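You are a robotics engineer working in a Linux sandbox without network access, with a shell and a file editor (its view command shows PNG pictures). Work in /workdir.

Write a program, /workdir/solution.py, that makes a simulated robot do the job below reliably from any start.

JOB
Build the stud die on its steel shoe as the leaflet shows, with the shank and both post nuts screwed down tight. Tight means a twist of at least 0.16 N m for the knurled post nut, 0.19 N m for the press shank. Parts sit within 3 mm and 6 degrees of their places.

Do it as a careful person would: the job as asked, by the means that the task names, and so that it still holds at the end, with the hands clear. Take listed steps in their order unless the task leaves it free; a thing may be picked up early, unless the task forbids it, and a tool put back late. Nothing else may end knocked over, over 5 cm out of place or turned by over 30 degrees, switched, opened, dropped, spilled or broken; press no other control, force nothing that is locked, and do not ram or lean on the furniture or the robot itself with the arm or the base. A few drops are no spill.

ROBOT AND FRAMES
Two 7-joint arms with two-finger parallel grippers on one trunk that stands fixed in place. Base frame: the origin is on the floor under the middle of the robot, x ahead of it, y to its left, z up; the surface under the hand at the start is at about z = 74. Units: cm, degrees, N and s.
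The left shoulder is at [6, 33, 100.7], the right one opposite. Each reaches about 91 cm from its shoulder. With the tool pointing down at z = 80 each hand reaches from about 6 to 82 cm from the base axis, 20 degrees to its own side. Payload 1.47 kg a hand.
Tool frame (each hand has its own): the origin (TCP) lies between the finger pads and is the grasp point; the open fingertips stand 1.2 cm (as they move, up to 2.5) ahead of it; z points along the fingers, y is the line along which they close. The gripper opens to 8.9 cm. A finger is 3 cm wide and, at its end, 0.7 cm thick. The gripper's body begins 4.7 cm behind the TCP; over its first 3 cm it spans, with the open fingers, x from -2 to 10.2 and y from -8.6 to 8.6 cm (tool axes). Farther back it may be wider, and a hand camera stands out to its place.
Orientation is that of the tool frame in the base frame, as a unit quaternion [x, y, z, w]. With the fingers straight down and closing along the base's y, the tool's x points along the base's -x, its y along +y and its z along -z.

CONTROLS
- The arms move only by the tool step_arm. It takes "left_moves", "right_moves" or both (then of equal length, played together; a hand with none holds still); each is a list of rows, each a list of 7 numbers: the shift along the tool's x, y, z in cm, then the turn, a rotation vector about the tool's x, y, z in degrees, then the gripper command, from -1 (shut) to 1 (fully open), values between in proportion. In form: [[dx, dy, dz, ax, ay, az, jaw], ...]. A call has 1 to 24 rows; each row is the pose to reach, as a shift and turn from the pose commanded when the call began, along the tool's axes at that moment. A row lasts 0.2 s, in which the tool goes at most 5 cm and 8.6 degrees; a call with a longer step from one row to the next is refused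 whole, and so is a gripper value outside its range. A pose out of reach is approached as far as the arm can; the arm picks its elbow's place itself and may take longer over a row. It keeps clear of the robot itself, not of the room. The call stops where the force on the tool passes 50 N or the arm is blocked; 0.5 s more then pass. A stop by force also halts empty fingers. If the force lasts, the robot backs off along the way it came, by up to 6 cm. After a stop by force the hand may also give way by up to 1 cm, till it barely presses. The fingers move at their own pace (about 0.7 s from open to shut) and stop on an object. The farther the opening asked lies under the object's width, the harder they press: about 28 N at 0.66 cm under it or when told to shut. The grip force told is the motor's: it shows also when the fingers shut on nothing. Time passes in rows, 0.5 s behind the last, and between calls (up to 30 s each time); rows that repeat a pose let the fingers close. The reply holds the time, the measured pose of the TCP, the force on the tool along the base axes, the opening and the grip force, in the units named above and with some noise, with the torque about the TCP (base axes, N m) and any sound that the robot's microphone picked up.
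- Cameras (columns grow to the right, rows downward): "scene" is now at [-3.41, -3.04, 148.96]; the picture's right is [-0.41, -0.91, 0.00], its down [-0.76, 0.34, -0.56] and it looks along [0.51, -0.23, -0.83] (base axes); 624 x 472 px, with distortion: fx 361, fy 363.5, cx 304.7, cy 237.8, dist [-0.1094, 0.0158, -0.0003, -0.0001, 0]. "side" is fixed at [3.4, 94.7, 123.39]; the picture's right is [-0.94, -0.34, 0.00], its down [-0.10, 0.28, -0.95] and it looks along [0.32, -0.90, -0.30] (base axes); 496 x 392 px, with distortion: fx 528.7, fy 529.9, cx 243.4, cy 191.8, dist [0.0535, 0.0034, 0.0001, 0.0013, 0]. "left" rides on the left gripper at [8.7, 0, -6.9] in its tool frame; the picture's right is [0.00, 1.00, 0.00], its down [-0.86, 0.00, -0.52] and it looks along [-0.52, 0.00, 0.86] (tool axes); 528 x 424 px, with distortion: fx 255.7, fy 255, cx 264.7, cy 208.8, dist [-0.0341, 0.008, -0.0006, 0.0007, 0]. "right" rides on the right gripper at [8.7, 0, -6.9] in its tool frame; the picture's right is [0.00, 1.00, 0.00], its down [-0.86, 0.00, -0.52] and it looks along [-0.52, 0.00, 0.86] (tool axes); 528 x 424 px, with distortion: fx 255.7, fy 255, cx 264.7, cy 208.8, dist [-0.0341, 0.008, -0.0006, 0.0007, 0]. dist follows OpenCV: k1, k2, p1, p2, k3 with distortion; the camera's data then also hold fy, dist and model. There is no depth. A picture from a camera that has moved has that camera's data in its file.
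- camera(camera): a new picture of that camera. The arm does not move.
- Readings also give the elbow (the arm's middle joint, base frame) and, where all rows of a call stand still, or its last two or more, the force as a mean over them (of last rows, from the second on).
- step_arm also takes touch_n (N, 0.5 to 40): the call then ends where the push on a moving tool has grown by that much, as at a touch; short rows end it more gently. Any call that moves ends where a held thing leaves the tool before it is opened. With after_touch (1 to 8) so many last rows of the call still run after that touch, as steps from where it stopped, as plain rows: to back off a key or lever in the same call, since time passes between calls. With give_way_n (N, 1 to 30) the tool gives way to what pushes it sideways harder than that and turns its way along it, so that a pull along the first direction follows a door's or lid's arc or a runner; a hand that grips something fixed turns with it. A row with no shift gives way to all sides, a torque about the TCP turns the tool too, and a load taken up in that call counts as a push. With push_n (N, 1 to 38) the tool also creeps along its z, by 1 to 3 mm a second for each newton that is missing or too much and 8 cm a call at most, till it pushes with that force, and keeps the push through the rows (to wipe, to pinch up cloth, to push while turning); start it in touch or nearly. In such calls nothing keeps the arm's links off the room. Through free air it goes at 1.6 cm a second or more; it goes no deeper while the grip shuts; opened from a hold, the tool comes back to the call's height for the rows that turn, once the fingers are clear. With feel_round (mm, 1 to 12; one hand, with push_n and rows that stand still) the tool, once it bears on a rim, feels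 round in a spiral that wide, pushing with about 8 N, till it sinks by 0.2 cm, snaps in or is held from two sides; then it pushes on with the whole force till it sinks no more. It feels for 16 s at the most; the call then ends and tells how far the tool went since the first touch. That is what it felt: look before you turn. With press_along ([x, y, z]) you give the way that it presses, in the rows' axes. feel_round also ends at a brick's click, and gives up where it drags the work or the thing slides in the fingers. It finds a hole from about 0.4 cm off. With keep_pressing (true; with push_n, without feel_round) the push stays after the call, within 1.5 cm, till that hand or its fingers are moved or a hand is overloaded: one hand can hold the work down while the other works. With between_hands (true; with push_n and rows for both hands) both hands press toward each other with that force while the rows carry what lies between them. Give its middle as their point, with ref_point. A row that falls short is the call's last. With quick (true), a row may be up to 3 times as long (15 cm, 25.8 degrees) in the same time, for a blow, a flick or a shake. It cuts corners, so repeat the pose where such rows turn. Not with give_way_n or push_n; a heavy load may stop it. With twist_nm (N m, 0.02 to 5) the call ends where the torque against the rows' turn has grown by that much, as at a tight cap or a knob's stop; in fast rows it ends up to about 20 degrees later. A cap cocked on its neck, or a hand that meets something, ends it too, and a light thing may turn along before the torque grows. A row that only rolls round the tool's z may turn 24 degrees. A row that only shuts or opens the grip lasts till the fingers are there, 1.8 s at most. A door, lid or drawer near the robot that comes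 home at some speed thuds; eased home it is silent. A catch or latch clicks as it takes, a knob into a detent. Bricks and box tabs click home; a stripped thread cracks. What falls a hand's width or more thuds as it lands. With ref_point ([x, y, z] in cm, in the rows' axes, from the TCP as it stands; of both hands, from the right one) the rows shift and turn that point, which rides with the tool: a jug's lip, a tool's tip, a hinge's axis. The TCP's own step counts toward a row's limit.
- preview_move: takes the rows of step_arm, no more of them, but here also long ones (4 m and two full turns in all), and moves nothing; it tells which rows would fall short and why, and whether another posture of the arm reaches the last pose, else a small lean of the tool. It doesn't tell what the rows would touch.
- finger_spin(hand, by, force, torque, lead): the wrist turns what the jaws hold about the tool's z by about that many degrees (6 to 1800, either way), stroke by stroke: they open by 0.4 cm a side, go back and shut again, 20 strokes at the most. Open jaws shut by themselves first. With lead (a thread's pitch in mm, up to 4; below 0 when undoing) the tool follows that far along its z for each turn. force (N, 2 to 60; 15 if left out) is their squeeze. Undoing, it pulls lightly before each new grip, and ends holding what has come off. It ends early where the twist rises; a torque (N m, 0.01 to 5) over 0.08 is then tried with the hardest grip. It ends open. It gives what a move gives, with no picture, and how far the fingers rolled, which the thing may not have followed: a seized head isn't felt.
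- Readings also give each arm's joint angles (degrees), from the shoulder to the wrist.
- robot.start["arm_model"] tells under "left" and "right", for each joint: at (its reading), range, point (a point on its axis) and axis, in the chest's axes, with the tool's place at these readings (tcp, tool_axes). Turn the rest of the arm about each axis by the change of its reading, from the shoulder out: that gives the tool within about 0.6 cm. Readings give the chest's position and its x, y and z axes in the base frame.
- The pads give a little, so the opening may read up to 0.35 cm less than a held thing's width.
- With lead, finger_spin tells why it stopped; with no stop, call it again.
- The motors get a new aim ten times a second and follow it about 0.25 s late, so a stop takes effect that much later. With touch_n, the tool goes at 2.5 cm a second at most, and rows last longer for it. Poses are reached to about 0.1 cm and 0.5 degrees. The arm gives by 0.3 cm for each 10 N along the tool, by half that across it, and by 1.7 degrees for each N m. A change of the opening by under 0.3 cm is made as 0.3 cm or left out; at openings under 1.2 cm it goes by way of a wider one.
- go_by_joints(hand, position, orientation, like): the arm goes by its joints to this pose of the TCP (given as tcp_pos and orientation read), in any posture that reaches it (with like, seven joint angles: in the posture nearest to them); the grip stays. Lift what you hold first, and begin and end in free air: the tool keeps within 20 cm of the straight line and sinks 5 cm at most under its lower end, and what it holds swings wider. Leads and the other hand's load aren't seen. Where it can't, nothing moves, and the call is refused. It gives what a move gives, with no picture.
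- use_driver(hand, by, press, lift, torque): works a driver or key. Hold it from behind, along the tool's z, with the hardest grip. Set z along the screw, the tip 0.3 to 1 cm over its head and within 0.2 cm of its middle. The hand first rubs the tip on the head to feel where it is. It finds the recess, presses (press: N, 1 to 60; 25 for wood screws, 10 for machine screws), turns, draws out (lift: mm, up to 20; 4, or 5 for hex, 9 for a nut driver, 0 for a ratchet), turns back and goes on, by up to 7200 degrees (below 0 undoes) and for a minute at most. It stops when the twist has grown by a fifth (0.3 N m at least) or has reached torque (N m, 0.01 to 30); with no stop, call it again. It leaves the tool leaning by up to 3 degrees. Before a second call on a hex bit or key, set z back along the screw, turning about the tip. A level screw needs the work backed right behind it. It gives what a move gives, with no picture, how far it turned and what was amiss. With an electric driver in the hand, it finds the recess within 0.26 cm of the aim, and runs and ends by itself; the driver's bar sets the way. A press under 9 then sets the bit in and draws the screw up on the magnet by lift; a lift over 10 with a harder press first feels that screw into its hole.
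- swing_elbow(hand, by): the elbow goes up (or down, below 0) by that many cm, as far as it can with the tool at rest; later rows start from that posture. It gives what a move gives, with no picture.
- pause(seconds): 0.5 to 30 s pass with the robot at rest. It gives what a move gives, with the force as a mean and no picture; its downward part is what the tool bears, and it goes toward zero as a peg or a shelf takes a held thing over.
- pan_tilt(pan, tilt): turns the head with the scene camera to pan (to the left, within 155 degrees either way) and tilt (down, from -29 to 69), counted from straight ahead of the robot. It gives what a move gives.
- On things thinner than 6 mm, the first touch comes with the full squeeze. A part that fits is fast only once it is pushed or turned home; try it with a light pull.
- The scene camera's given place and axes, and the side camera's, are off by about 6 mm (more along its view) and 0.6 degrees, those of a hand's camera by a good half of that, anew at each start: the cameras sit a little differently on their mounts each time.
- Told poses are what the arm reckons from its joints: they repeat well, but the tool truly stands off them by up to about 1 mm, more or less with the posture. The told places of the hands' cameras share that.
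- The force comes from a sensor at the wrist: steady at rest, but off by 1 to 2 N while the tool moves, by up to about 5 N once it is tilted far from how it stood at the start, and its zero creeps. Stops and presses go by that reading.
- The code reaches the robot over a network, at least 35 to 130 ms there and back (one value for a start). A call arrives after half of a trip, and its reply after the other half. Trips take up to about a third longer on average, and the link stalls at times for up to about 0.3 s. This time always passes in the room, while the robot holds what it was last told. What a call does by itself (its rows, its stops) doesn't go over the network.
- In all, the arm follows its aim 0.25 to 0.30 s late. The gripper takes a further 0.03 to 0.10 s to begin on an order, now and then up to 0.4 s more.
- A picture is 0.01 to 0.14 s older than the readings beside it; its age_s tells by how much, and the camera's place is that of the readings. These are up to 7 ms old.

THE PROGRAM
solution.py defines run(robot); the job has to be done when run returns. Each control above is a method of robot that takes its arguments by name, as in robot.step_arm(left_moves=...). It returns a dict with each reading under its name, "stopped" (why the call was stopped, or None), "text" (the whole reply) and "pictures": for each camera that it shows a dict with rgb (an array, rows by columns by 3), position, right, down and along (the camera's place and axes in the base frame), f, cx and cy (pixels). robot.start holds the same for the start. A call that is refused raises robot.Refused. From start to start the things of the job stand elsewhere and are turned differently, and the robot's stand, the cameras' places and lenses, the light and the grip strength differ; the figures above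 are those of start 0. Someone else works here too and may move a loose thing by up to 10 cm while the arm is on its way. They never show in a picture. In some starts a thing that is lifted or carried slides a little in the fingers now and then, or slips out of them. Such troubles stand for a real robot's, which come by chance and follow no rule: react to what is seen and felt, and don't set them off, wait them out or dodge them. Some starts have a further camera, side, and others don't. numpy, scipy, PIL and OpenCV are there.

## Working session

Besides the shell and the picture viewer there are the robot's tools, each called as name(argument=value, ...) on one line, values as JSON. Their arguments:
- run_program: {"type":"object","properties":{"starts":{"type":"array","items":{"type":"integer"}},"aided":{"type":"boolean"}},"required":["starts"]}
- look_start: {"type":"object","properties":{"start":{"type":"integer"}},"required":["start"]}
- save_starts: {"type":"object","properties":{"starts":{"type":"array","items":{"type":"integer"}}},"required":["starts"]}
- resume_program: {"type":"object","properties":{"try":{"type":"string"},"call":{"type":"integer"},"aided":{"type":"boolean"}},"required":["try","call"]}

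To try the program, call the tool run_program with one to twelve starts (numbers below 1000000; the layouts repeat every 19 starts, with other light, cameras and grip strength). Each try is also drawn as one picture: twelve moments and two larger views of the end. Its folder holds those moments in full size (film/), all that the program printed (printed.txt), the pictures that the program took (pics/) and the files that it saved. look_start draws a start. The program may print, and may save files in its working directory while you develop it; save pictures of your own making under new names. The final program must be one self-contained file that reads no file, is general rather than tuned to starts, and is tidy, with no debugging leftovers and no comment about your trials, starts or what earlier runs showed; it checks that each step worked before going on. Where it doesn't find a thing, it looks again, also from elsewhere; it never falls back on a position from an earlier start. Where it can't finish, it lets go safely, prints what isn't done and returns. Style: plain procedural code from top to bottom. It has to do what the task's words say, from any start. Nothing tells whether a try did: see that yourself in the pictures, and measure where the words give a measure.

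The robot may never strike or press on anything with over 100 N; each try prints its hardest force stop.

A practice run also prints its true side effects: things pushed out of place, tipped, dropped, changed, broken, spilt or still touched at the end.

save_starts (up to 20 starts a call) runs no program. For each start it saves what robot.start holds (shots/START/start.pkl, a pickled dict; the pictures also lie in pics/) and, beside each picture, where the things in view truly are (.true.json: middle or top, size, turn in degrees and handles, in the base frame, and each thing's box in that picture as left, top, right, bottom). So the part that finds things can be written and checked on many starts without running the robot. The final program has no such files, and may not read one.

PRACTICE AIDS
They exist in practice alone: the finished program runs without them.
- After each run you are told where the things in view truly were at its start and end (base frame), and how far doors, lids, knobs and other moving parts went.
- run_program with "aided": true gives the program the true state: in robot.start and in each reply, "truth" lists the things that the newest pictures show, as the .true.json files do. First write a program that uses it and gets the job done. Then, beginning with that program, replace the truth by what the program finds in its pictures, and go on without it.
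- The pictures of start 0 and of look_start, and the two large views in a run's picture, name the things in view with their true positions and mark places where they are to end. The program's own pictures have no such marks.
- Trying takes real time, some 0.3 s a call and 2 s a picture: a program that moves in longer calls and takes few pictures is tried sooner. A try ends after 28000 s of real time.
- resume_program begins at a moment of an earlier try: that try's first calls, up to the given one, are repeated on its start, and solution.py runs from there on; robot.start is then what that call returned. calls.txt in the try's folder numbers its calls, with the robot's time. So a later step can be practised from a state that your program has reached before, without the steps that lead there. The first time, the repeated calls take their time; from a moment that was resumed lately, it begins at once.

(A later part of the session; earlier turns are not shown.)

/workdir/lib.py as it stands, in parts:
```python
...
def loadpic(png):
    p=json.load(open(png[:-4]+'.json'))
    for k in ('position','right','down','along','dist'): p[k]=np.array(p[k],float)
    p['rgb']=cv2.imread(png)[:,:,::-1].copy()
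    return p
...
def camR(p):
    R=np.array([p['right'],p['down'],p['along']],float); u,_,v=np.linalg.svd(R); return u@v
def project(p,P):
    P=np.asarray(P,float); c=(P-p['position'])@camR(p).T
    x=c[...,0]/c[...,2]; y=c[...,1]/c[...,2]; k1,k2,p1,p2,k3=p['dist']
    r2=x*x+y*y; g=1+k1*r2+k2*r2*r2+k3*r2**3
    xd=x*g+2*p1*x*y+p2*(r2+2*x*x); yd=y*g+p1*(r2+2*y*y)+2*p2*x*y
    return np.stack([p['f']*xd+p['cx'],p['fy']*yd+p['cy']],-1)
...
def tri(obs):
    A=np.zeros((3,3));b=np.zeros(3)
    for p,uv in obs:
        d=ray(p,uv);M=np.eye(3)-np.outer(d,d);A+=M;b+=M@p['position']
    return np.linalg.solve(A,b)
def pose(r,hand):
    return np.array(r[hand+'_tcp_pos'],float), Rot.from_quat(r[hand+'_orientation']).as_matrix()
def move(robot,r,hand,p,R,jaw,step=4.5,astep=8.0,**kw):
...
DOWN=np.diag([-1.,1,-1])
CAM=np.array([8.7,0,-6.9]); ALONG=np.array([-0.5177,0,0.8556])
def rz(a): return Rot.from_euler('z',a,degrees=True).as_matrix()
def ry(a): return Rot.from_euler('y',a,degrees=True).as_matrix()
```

View /workdir/tmp/b0.png

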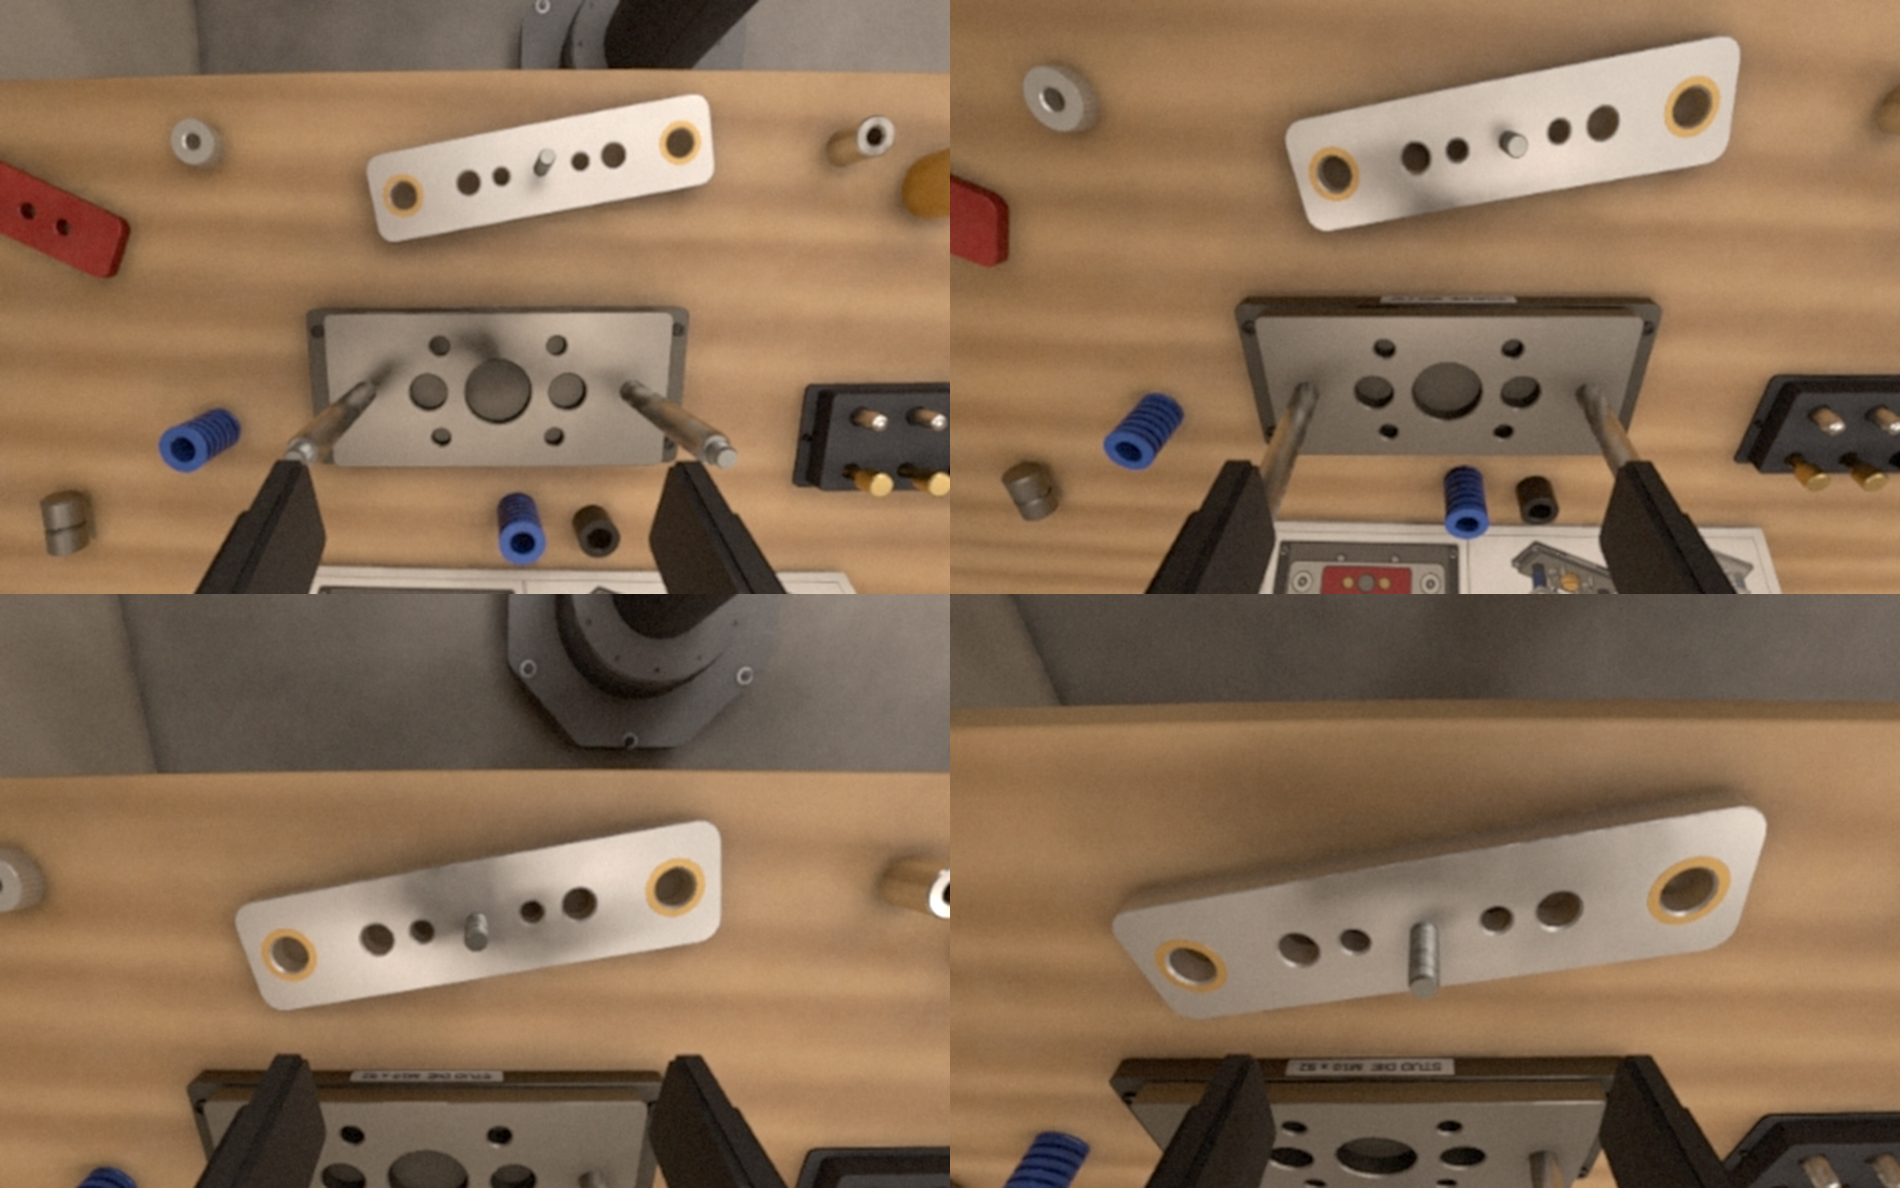

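View /workdir/tmp/b1.png

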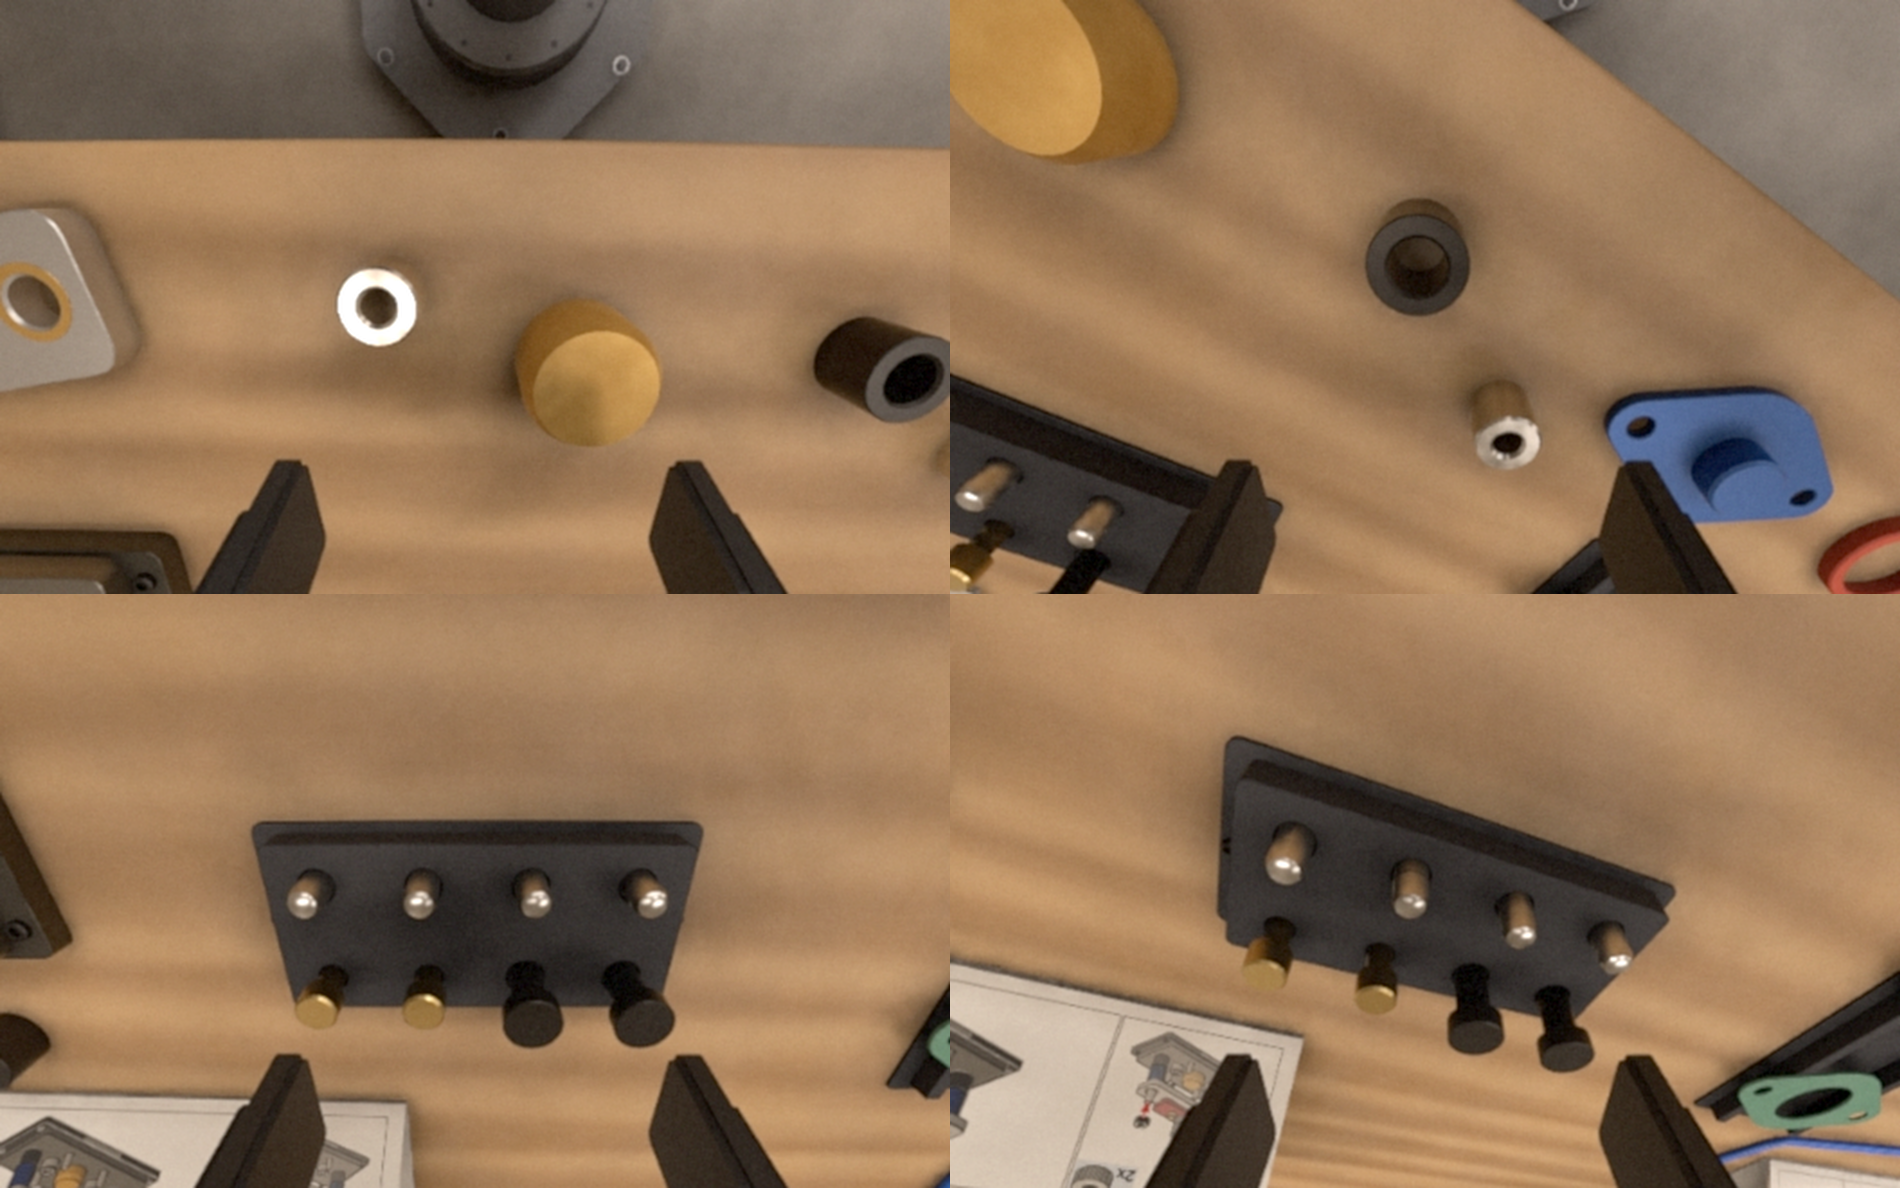

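View /workdir/tmp/b2.png

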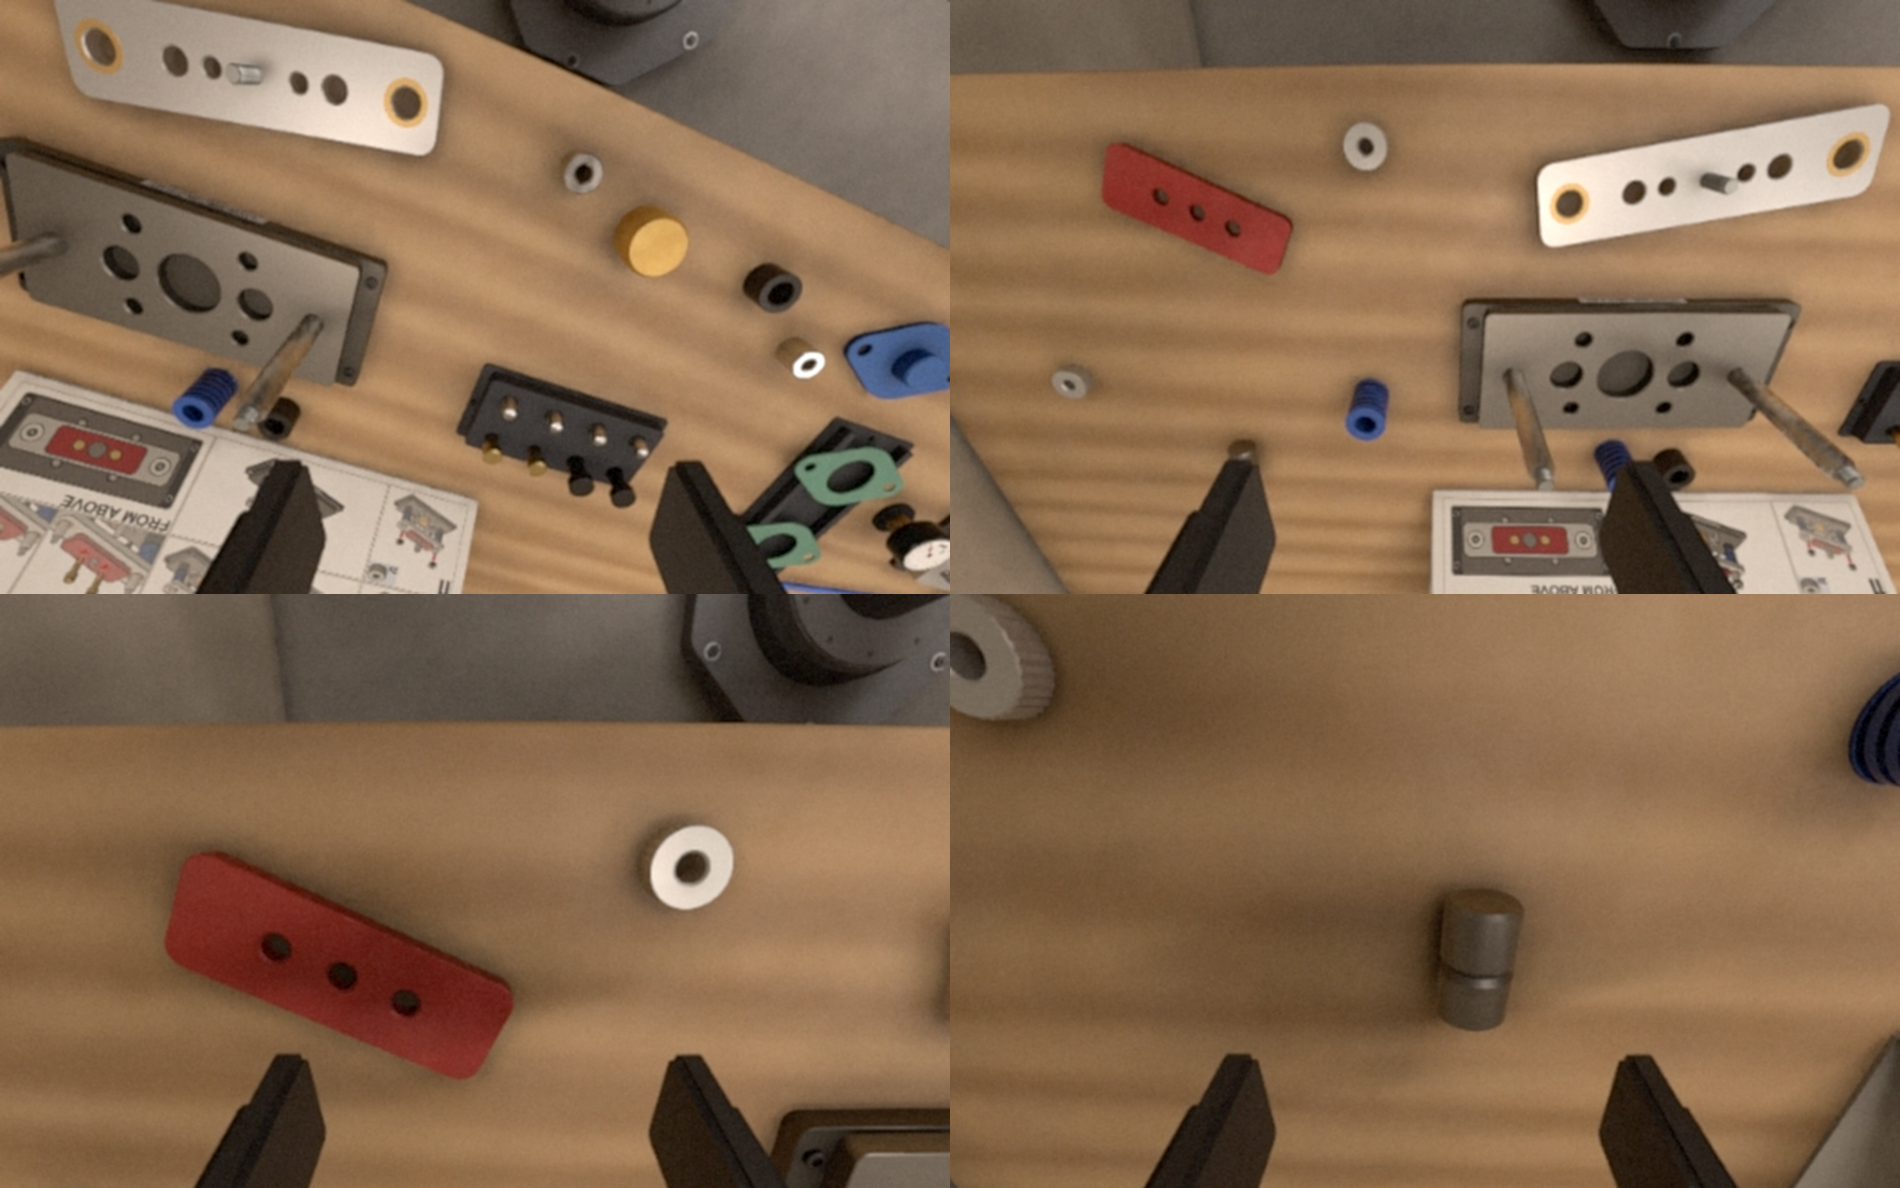

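View /workdir/tmp/b3.png

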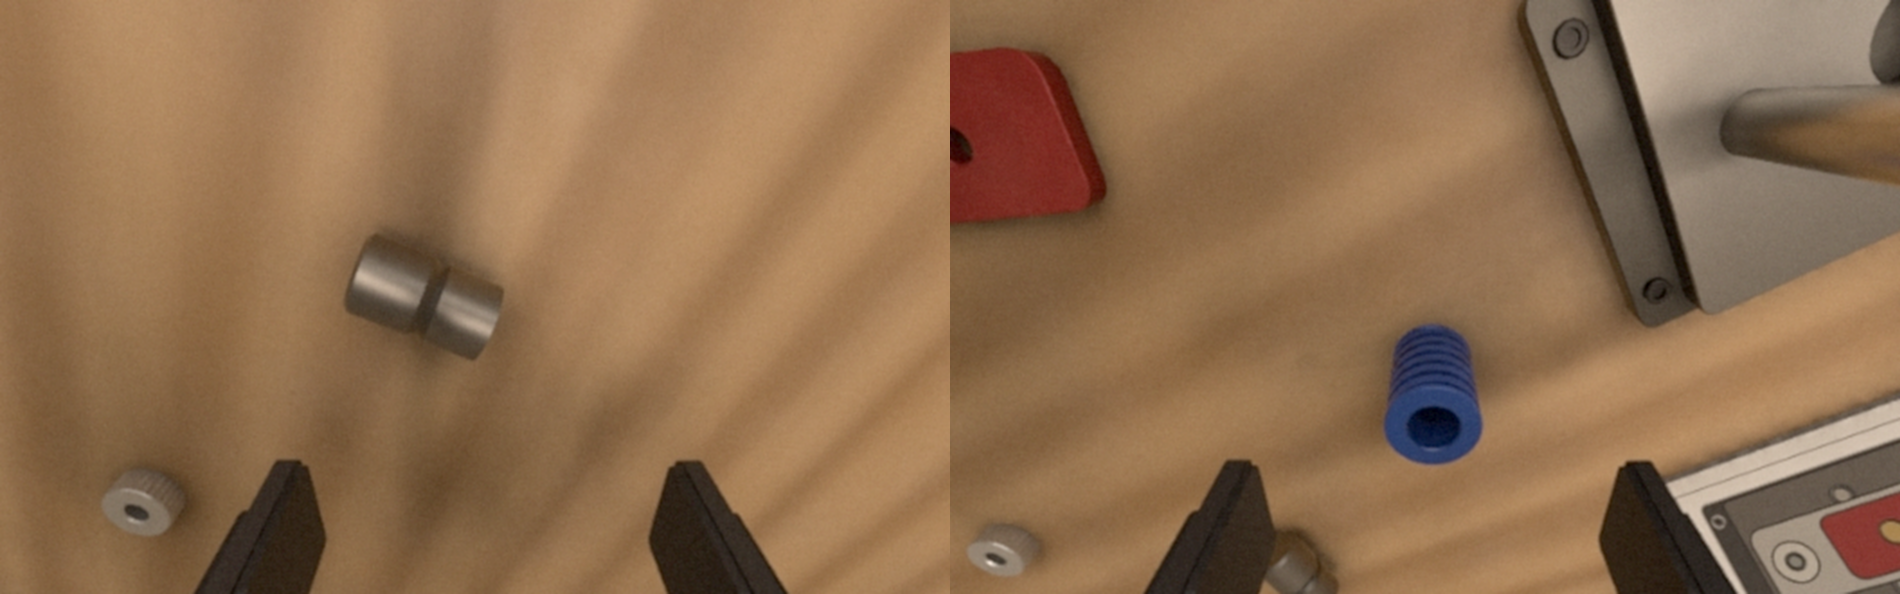

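```bash
cd /workdir; python3 -c "import torch" ; python3 -c "import sklearn"; python3 -c "import numba"; python3 -c "import matplotlib"; python3 -c "import mujoco"; pip list 2>/dev/null | head -40; which gcc
python3 - <<'E'
from lib import *
import glob
F=sorted(glob.glob('runs/003_start0/pics/*right.png'))[1:]
P=[loadpic(f) for f in F]
def t(*o): return tri([(P[k],np.array(uv)/1.8) for k,uv in o]).round(2)
print('centre',t((0,(497,390)),(1,(1447-950,390)),(8,(189,283)),(9,(1625-950,373))))
print('anvL',t((0,(566,391)),(1,(1520-950,391)),(8,(255,301)),(9,(1683-950,373))))
print('anvR',t((0,(428,391)),(1,(1374-950,391)),(8,(121,262)),(9,(1566-950,374))))
print('pin',t((0,(439,345)),(1,(1384-950,348)),(8,(131,223)),(9,(1583-950,339))))
print('pin',t((0,(556,345)),(1,(1512-950,348)),(8,(248,261)),(9,(1685-950,339))))
print('pin',t((0,(441,437)),(1,(1388-950,431)),(8,(134,306)),(9,(1570-950,408))))
print('pin',t((0,(554,437)),(1,(1503-950,431)),(8,(240,338)),(9,(1663-950,408))))
print('postL top',t((0,(727,458)),(8,(243,422)),(9,(1858-950,480))))
print('postL foot',t((0,(630,391)),(8,(311,326)),(9,(1736-950,375))))
print('bushR',t((0,(403,195)),(1,(1334-950,174)),(2,(289,954-594)),(3,(1191-950,965-594))))
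print('bushL',t((0,(679,143)),(1,(1692-950,106)),(2,(675,887-594)),(3,(1689-950,889-594))))
print('punchR',t((0,(469,182)),(1,(1416-950,157)),(2,(377,939-594)),(3,(1299-950,949-594))))
print('dowelR',t((0,(501,176)),(1,(1457-950,150)),(2,(422,931-594)),(3,(1355-950,941-594))))
print('dowelL',t((0,(580,161)),(1,(1559-950,131)),(2,(532,911-594)),(3,(1496-950,919-594))))
print('punchL',t((0,(613,155)),(1,(1603-950,122)),(2,(579,903-594)),(3,(1559-950,909-594))))
print('nut',t((0,(193,141)),(1,(1052-950,99)),(9,(1365-950,146)),(10,(691,867-594))))
print('nut2',t((9,(1069-950,384)),(12,(137,512)),(13,(995-950,557))))
E
```

```text
centre [ 50.2  -29.64  75.79]
anvL [ 50.22 -25.06  75.76]
anvR [ 50.25 -34.23  75.79]
pin [ 47.17 -33.44  75.86]
pin [ 47.2  -25.82  75.84]
pin [ 53.44 -33.45  75.82]
pin [ 53.47 -25.81  75.81]
postL top [ 50.27 -20.73  87.77]
postL foot [ 50.34 -20.87  75.99]
bushR [ 37.67 -35.58  75.04]
bushL [ 34.63 -18.39  75.  ]
punchR [ 36.92 -31.44  75.09]
dowelR [ 36.59 -29.43  75.07]
dowelL [ 35.71 -24.56  75.06]
punchL [ 35.34 -22.5   75.04]
nut [ 34.24 -48.88  74.72]
nut2 [ 52.01 -75.4   74.68]Traceback (most recent call last):
  File "<string>", line 1, in <module>
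    import torch
ModuleNotFoundError: No module named 'torch'
Traceback (most recent call last):
  File "<string>", line 1, in <module>
    import sklearn
ModuleNotFoundError: No module named 'sklearn'
Traceback (most recent call last):
  File "<string>", line 1, in <module>
    import numba
ModuleNotFoundError: No module named 'numba'
Traceback (most recent call last):
  File "<string>", line 1, in <module>
    import matplotlib
ModuleNotFoundError: No module named 'matplotlib'
which: no gcc in (/usr/local/sbin:/usr/local/bin:/usr/sbin:/usr/bin:/sbin:/bin)
```

```bash
cd /workdir; cat > solution.py <<'E'
import sys; sys.path.insert(0,'/workdir')
from lib import *
def run(robot):
    r=robot.start; log=[]
    def snap(cam):
        q=robot.camera(camera=cam); p=q['pictures'][cam]; log.append((cam,{k:v for k,v in r.items() if k not in('pictures','text')},p))
    def look(c,dist,yaw,pitch,jaw=1,hand='right'):
        nonlocal r
        R=rz(yaw)@ry(pitch)@DOWN
        cam=np.array(c)-R@ALONG*dist
        p=cam-R@CAM
        r=move(robot,r,hand,p,R,jaw); print(r['stopped'],r[hand+'_tcp_pos'],p.round(1),r[hand+'_joint angles'])
        r=robot.pause(seconds=0.5)
        snap(hand)
    r=move(robot,r,'left',[35,35,110],DOWN,1)
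    for yaw,pitch,d in ((0,0,26),(0,25,24),(-45,10,25),(-90,10,25),(-135,0,27),(-179,0,27),(-179,25,30),(-90,0,27)):
        look([45,-29.5,76],d,yaw,pitch)
    r=move(robot,r,'right',[45,-8,103],rz(0)@DOWN,1)
    look([45,-8,108],26,-90,-59,hand='left')
    r=move(robot,r,'right',[45,-8,103],rz(0)@DOWN,-1);r=robot.pause(seconds=1); snap('left'); snap('right')
    r=move(robot,r,'right',[45,-8,103],rz(-90)@DOWN,-1)
    for j in (-1,-0.73,-0.45,0,0.4,1):
        r=move(robot,r,'right',[45,-8,103],rz(-90)@DOWN,j);r=robot.pause(seconds=1); snap('left'); snap('right'); print(j,r['right_grip_width'])
    r=move(robot,r,'left',[35,35,110],DOWN,1)
    r=move(robot,r,'right',[42,-10,100],DOWN,1)
    for j in (1,0.4,0,-0.45,-0.73,-0.95):
        r=move(robot,r,'right',[43,-11,78],DOWN,j); r=robot.pause(seconds=1)
        r=move(robot,r,'right',[43,-11,74.5],DOWN,j,step=0.15,touch_n=2)
        print(j,r['stopped'],r['right_tcp_pos'],r['right_ft_force'],r['right_grip_width'])
        r=robot.pause(seconds=0.5);print('   ',r['right_tcp_pos'],r['right_ft_force'])
        r=move(robot,r,'right',[43,-11,78],DOWN,j)
    print(r['text'])
    pickle.dump(log,open('log.pkl','wb'))
E
```

```text
(no output)
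```

run_program(starts=[0])

```text
start 0: the program ran to its end; ended at 110 s after 90 calls; force stops 0; side effects: none; picture: runs/004_start0/film.png
truly, at the start (base frame, cm): bronze pilot middle [36.5, -0.9, 75.6], turned 69.0 degrees; nest pin middle [52.0, 7.0, 76.0], turned -90.0 degrees; nest pin middle [52.0, 3.0, 76.0], turned -90.0 degrees; nest pin middle [52.0, -1.0, 76.0], turned -90.0 degrees; nest pin middle [52.0, -5.0, 76.0], turned -90.0 degrees; punch plate middle [35.9, -27.3, 76.1], turned -80.0 degrees; keeper plate middle [37.9, -61.1, 74.5], turned -116.0 degrees; anvil middle [34.2, -7.3, 75.3], turned 154.0 degrees; stop collar middle [60.8, -22.7, 75.3], turned -19.0 degrees; die spring middle [53.3, -50.2, 76.2], turned -16.0 degrees; punch middle [56.0, 7.0, 76.7], turned -90.0 degrees; headed dowel middle [56.0, -1.0, 76.4], turned -90.0 degrees; anvil middle [40.4, 15.2, 75.3], turned 163.0 degrees; stop collar middle [36.4, 9.3, 75.3], turned -175.0 degrees; die spring middle [59.8, -28.4, 76.2], turned -134.0 degrees; punch middle [56.0, 3.0, 76.7], turned -90.0 degrees
truly, at the end (base frame, cm): bronze pilot middle [36.5, -0.9, 75.6], turned 69.0 degrees; nest pin middle [52.0, 7.0, 76.0], turned -90.0 degrees; nest pin middle [52.0, 3.0, 76.0], turned -90.0 degrees; nest pin middle [52.0, -1.0, 76.0], turned -90.0 degrees; nest pin middle [52.0, -5.0, 76.0], turned -90.0 degrees; punch plate middle [35.9, -27.3, 76.1], turned -80.0 degrees; keeper plate middle [37.9, -61.1, 74.5], turned -116.0 degrees; anvil middle [34.2, -7.3, 75.3], turned 154.0 degrees; stop collar middle [60.8, -22.7, 75.3], turned -19.0 degrees; die spring middle [53.3, -50.2, 76.2], turned -16.0 degrees; punch middle [56.0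, 7.0, 76.7], turned -90.0 degrees; headed dowel middle [56.0, -1.0, 76.4], turned -90.0 degrees; anvil middle [40.4, 15.2, 75.3], turned 163.0 degrees; stop collar middle [36.4, 9.3, 75.3], turned -175.0 degrees; die spring middle [59.8, -28.4, 76.2], turned -134.0 degrees; punch middle [56.0, 3.0, 76.7], turned -90.0 degrees
None [43.34, 11.51, 111.59] [ 45.    7.6 111.8] [134.7, -115.7, -37.4, 128.6, -74.1, 94.8, -175.5]
-1 0.0
-0.73 1.2
-0.45 2.4
0 4.48
0.4 6.2
1 8.88
1 stopped in row 21 (right hand): the force on the tool changed by as much as was asked; the commanded pose now lies on the row's line, as far along as the tool got [42.99, -10.96, 75.26] [0.0, 0.2, -0.4] 8.88
    [42.98, -10.96, 75.26] [0.1, 0.2, -0.4]
0.4 stopped in row 15 (right hand): the force on the tool changed by as much as was asked; the commanded pose now lies on the row's line, as far along as the tool got [43.01, -10.97, 76.08] [0.3, 0.0, 0.1] 6.2
    [42.95, -11.05, 76.11] [0.2, -0.1, -0.5]
0 stopped in row 13 (right hand): the force on the tool changed by as much as was asked; the commanded pose now lies on the row's line, as far along as the tool got [43.06, -10.97, 76.38] [0.2, -0.1, 0.0] 4.48
    [43.05, -10.97, 76.38] [0.3, 0.0, -0.1]
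-0.45 stopped in row 12 (right hand): the force on the tool changed by as much as was asked; the commanded pose now lies on the row's line, as far along as the tool got [43.01, -10.99, 76.54] [0.1, 0.0, -0.7] 2.4
    [43.01, -10.99, 76.54] [0.1, 0.1, -0.7]
-0.73 stopped in row 13 (right hand): the force on the tool changed by as much as was asked; the commanded pose now lies on the row's line, as far along as the tool got [43.03, -10.98, 76.52] [0.0, 0.1, -0.3] 1.2
    [43.02, -10.98, 76.52] [-0.2, 0.2, -0.3]
-0.95 stopped in row 12 (right hand): the force on the tool changed by as much as was asked; the commanded pose now lies on the row's line, as far along as the tool got [43.04, -10.97, 76.5] [-0.1, -0.3, -0.7] 0.2
    [43.04, -10.97, 76.5] [0.0, -0.2, -0.7]
time: 109.8
left_tcp_pos: [34.93, 34.99, 110.02]
left_orientation: [-0.001, 1.0, 0.0, 0.002]
left_ft_force: [0.1, 0.0, 0.0]
left_wrist_torque: [0.02, 0.01, 0.0]
left_grip_width: 8.88
left_grip_force: 0.1
left_joint angles: [98.1, -78.1, -37.3, 120.4, -46.2, 124.4, -121.3]
left_elbow: [13.1, 60.1, 110.81]
right_tcp_pos: [43.01, -10.99, 77.99]
right_orientation: [-0.001, 1.0, 0.003, 0.002]
right_ft_force: [0.0, 0.3, -0.6]
right_wrist_torque: [-0.04, 0.0, -0.01]
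right_grip_width: 0.2
right_grip_force: 0.0
right_joint angles: [138.5, -38.8, -108.3, 133.4, -54.1, 46.9, -111.4]
right_elbow: [24.01, -42.3, 122.52]
right joints allow a turn about the tool's z of: [310.0, -70.0]
chest position: [-0.0, 0.01, 100.7]
chest axes: [[1.0, 0.0, 0.0], [0.0, 1.0, -0.0001], [0.0, 0.0001, 1.0]]
head pan, tilt: [-24.1, 56.0]
```

```bash
cd /workdir; head -9 runs/004_start0/printed.txt; ls runs/004_start0; python3 - <<'E'
import cv2,numpy as np,pickle
L=pickle.load(open('runs/004_start0/log.pkl','rb'))
print([c for c,_,_ in L])
ims=[L[k][2]['rgb'][:,:,::-1] for k in (8,9,11,15,21,12,14,16,3)]
cv2.imwrite('tmp/a.png',np.vstack([np.hstack(ims[:3]),np.hstack(ims[3:6]),np.hstack(ims[6:9])]))
E
```

```text
None [40.22, -29.47, 91.37] [ 40.2 -29.5  91.3] [70.4, -40.9, -58.6, 144.2, -37.8, 65.8, -143.0]
None [47.42, -29.57, 89.98] [ 47.4 -29.5  89.9] [123.3, -34.3, -108.2, 107.9, -24.2, 87.4, -154.1]
None [43.85, -28.27, 90.92] [ 43.8 -28.3  91. ] [73.1, -20.2, -66.5, 134.1, -11.7, 60.9, -119.5]
None [44.91, -27.84, 91.06] [ 45.  -27.8  91. ] [59.7, -19.2, -54.7, 138.9, -7.4, 51.7, -78.8]
None [48.71, -25.75, 92.24] [ 48.7 -25.8  92.2] [54.8, -5.6, -44.5, 129.1, -4.3, 54.8, -32.2]
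None [50.35, -29.35, 92.22] [ 50.3 -29.4  92.2] [49.0, -2.4, -43.9, 126.6, -2.2, 55.2, 5.8]
None [43.29, -29.55, 95.93] [ 43.3 -29.5  95.9] [35.7, -39.9, -30.1, 157.2, -36.7, 37.9, 31.8]
None [44.97, -24.24, 92.2] [ 45.  -24.2  92.2] [81.9, -25.2, -64.4, 134.6, -26.7, 59.7, -56.0]
None [43.34, 11.51, 111.59] [ 45.    7.6 111.8] [134.7, -115.7, -37.4, 128.6, -74.1, 94.8, -175.5]
calls.txt
film
film.png
log.pkl
pics
printed.txt
solution.py
['right', 'right', 'right', 'right', 'right', 'right', 'right', 'right', 'left', 'left', 'right', 'left', 'right', 'left', 'right', 'left', 'right', 'left', 'right', 'left', 'right', 'left', 'right']
```

View /workdir/tmp/a.png

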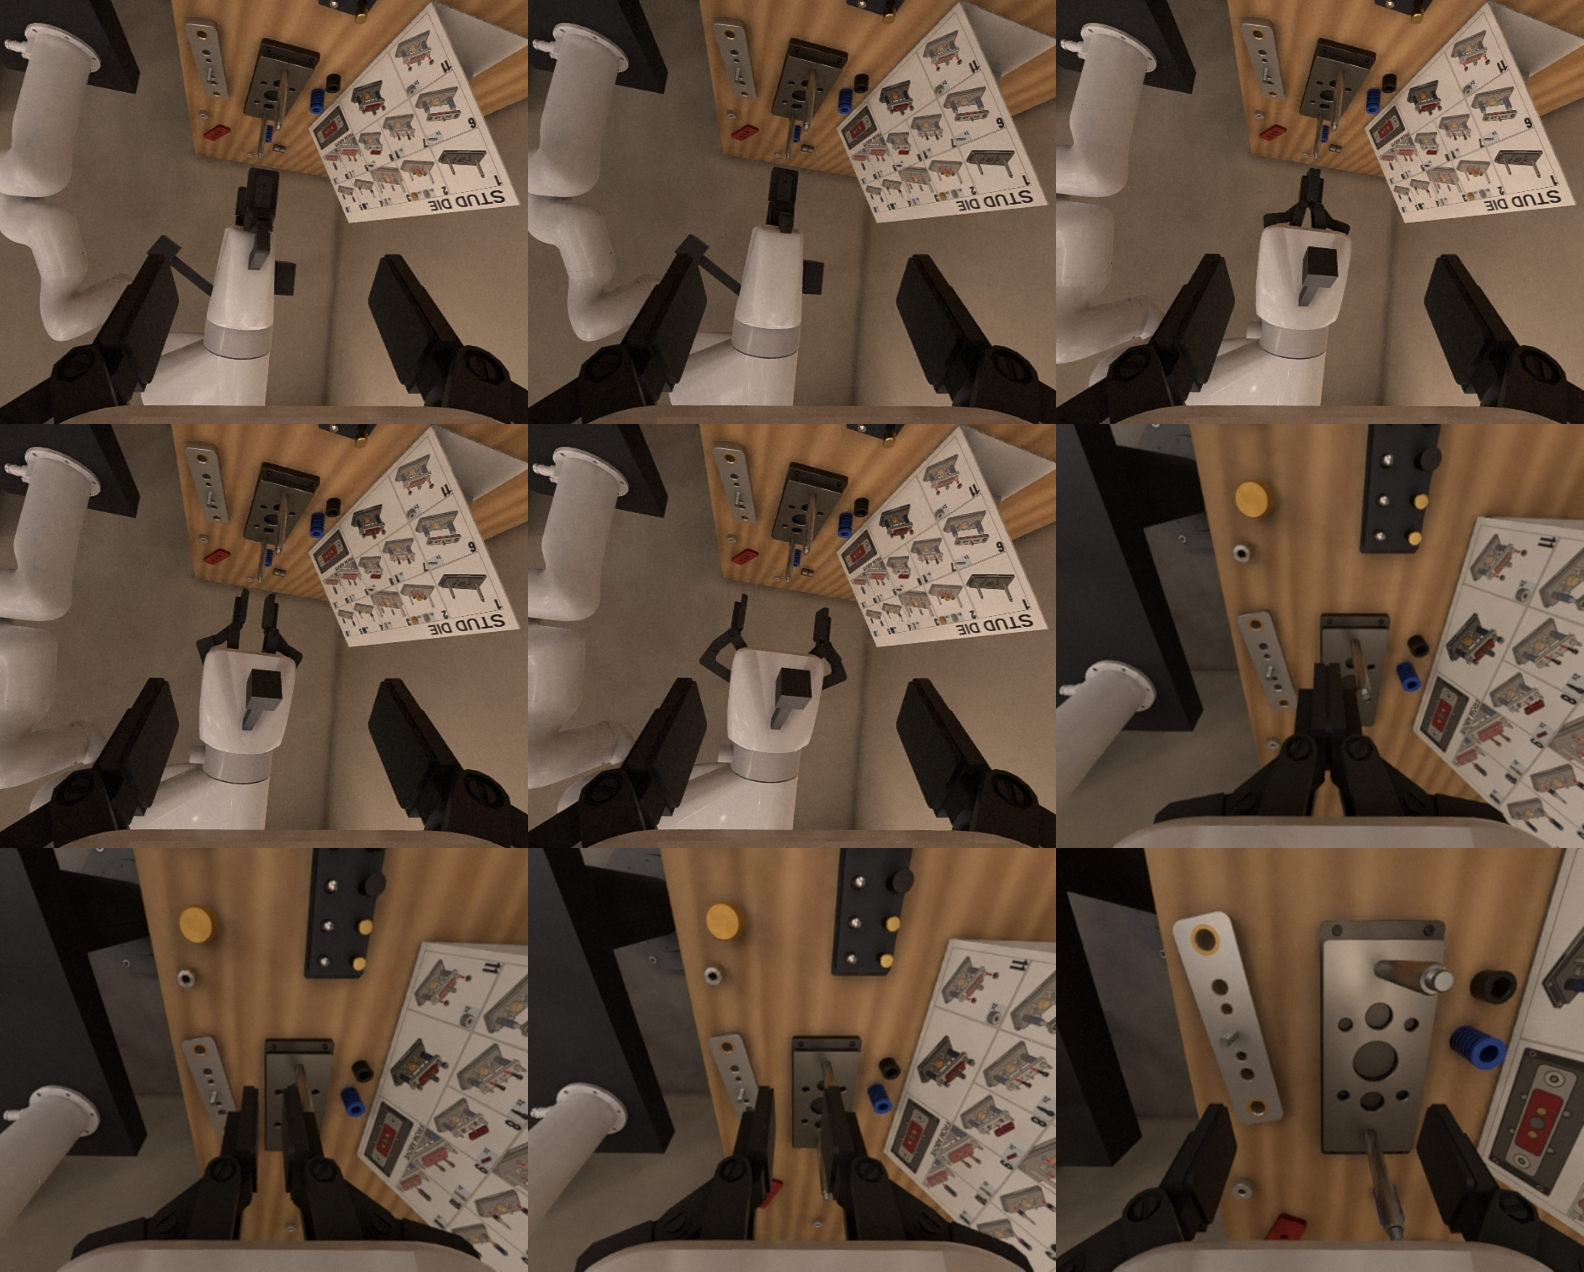

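```bash
cd /workdir; cat >> lib.py <<'E'
def rectify(p,origin,ax,ay,nx,ny,res):
    g=np.asarray(origin,float)+np.arange(nx)[None,:,None]*res*np.asarray(ax,float)+np.arange(ny)[:,None,None]*res*np.asarray(ay,float)
    uv=project(p,g).astype(np.float32)
    return cv2.remap(np.ascontiguousarray(p['rgb']),uv[...,0],uv[...,1],cv2.INTER_CUBIC)
def grid(im,res,x0,y0,sx=1,sy=1,every=2):
    im=np.ascontiguousarray(im[:,:,::-1]); o=im.copy()
    for i in range(0,int(im.shape[1]*res)+1,every):
        cv2.line(o,(int(i/res),0),(int(i/res),im.shape[0]),(0,255,0),1); cv2.putText(im,'%g'%(x0+sx*i),(int(i/res)+2,12),0,0.4,(0,255,255),1)
    for i in range(0,int(im.shape[0]*res)+1,every):
        cv2.line(o,(0,int(i/res)),(im.shape[1],int(i/res)),(0,255,0),1); cv2.putText(im,'%g'%(y0+sy*i),(2,int(i/res)+12),0,0.4,(0,255,255),1)
    return cv2.addWeighted(im,0.8,o,0.2,0)
def bright(i): return (np.clip(i/255*1.3,0,1)**0.6*255).astype(np.uint8)
E
python3 - <<'E'
from lib import *
L=pickle.load(open('runs/004_start0/log.pkl','rb'))
out=[]
for k in (9,11,15,21):
    _,r,p=L[k]; t,R=pose(r,'right')
    ax=R[:,0] if k==9 else R[:,1]
    x0=-8 if k==9 else -10
    im=rectify(p,t+ax*x0+R[:,2]*-22,ax,R[:,2],480,624,1/24)
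    out.append(grid(bright(im),1/24,x0,-22))
cv2.imwrite('tmp/a.png',np.hstack(out))
E
cat > ba.py <<'E'
from lib import *
from scipy.optimize import least_squares
from scipy.ndimage import map_coordinates
def corrected(p,e):
    q=dict(p); R=camR(p); q['position']=p['position']+e[:3]@R
    R2=Rot.from_rotvec(np.radians(e[3:6])).as_matrix().T@R
    q['right'],q['down'],q['along']=R2; return q
def edges(p,uv,n,w):
    if 'sm' not in p: p['sm']=cv2.GaussianBlur((p['rgb']/255).astype(np.float32),(0,0),0.6)
    s=np.arange(-w-0.5,w+0.51,0.25); g=(uv[:,None]+s[None,:,None]*n[:,None]).astype(np.float32)
    pr=np.stack([map_coordinates(p['sm'][...,c],[g[...,1],g[...,0]],order=3,prefilter=False) for c in range(3)],-1)
    d=np.linalg.norm(pr[:,2:]-pr[:,:-2],axis=2)*2; s=s[1:-1]
    k=np.clip(d.argmax(1),1,len(s)-2); i=np.arange(len(k)); a,b,c=d[i,k-1],d[i,k],d[i,k+1]
    ok=(b>=a)&(b>=c)&(b>0.012)&(uv[:,0]>5)&(uv[:,0]<522)&(uv[:,1]>5)&(uv[:,1]<400)
    off=s[k]+0.25*0.5*(a-c)/np.minimum(a-2*b+c,-1e-9)
    return uv+off[:,None]*n,ok,b
def fingermask(uv):
    u=np.abs(uv[:,0]-266); v=uv[:,1]
    return ~((v>250)&(u>85))&(v<395)
def circ(c,r,n=40):
    a=np.arange(n)*2*np.pi/n
    return np.c_[c[0]+r*np.cos(a),c[1]+r*np.sin(a),np.full(n,c[2])]
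def fit(P,model,x0,free,ws=(6,4,2.5,1.5,1.5),verbose=True):
    x=np.array(x0,float); free=np.array(free,bool)
    for w in ws:
        obs=[]
        for p in P:
            q=corrected(p,x[:6]); o=[]
            for pts in model(x):
                uv=project(q,pts); t=np.roll(uv,-1,0)-np.roll(uv,1,0); n=np.c_[t[:,1],-t[:,0]]; n/=np.linalg.norm(n,axis=1,keepdims=True)
                e,ok,b=edges(p,uv,n,w); o.append((e,n,ok&fingermask(uv)))
            obs.append([np.concatenate([a[k] for a in o]) for k in range(3)])
        def res(z,sep=False):
            y=x.copy(); y[free]=z; M=np.concatenate(model(y))
            r=[((project(corrected(p,y[:6]),M)-e)*n).sum(1)[ok] for p,(e,n,ok) in zip(P,obs)]
            return r if sep else np.concatenate(r)
        s=least_squares(res,x[free],loss='cauchy',f_scale=max(0.25,w/5),max_nfev=15); x[free]=s.x
    if verbose: print('med',[round(float(np.median(np.abs(r))),2) if len(r) else None for r in res(s.x,True)])
    return x
def draw(p,e,curves,S=3):
    im=cv2.resize(np.ascontiguousarray(bright(p['rgb'])[:,:,::-1]),None,fx=S,fy=S,interpolation=cv2.INTER_CUBIC)
    for c in curves:
        for u in project(corrected(p,e),c):
            if np.abs(u).max()<2000: cv2.circle(im,tuple(np.round((u+.5)*S-.5).astype(int)),1,(0,255,0),-1)
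    return im
E
cat > t1.py <<'E'
from ba import *
import glob
np.set_printoptions(precision=3,suppress=True,linewidth=200)
L=pickle.load(open('runs/004_start0/log.pkl','rb'))
P=[L[k][2] for k in range(8)]+[loadpic(f) for f in sorted(glob.glob('runs/003_start0/pics/*right.png'))[1:5]]
def model(x):
    cx,cy,z,a,r0,d1,r1,px,py,r2=x[6:16]; R=rz(a); c=np.array([cx,cy,z])
    C=[circ(c,r0)]+[circ(c+R@[0,s*d1,0],r1) for s in(1,-1)]+[circ(c+R@[t*px,s*py,0],r2,20) for s in(1,-1) for t in (1,-1)]
    cx,cy,z,a,db,rb,rb2,dp,rp,dd,rd=x[16:27]; R=rz(a); c=np.array([cx,cy,z])
    for d,r in((db,rb),(db,rb2),(dp,rp),(dd,rd)): C+=[circ(c+R@[0,s*d,0],r,24) for s in(1,-1)]
    return C
x=[0,0,0,0,0,0,50.1,-29.8,76,0,2.2,4.6,1.25,3.1,3.8,.65, 36,-27.2,75.2,10,8.7,.95,1.35,4.5,.8,2.5,.55]
def fr(*i): f=np.zeros(27,bool); f[list(i)]=True; return f
x=fit(P,model,x,fr(0,1,2,6,7,16,17),ws=(5,4,3));print(x)
x=fit(P,model,x,np.ones(27,bool),ws=(3,2,1.5,1.2));print(x)
np.save('tmp/x0.npy',x)
cv2.imwrite('tmp/b.png',np.hstack([draw(P[k],x[:6],model(x))[:900,350:1300] for k in(1,4)]))
E
python3 t1.py
```

```text
med [0.47, 0.47, 0.42, 0.46, 0.6, 0.74, 0.67, 0.6, 0.34, 0.43, 0.53, 0.92]
[ -0.281  -0.141  -0.256   0.      0.      0.     50.006 -29.961  76.      0.      2.2     4.6     1.25    3.1     3.8     0.65   35.937 -27.268  75.2    10.      8.7     0.95    1.35    4.5
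   0.8     2.5     0.55 ]
med [0.42, 0.23, 0.27, 0.27, 0.35, 0.3, 0.22, 0.35, 0.17, 0.26, 0.31, 0.49]
[ -0.076  -0.077  -0.607  -0.058  -0.425   0.198  50.012 -29.964  76.319  -0.311   2.216   4.605   1.269   3.11    3.806   0.649  35.9   -27.211  75.267   9.688   8.823   0.88    1.3     4.612
   0.756   2.509   0.545]
```

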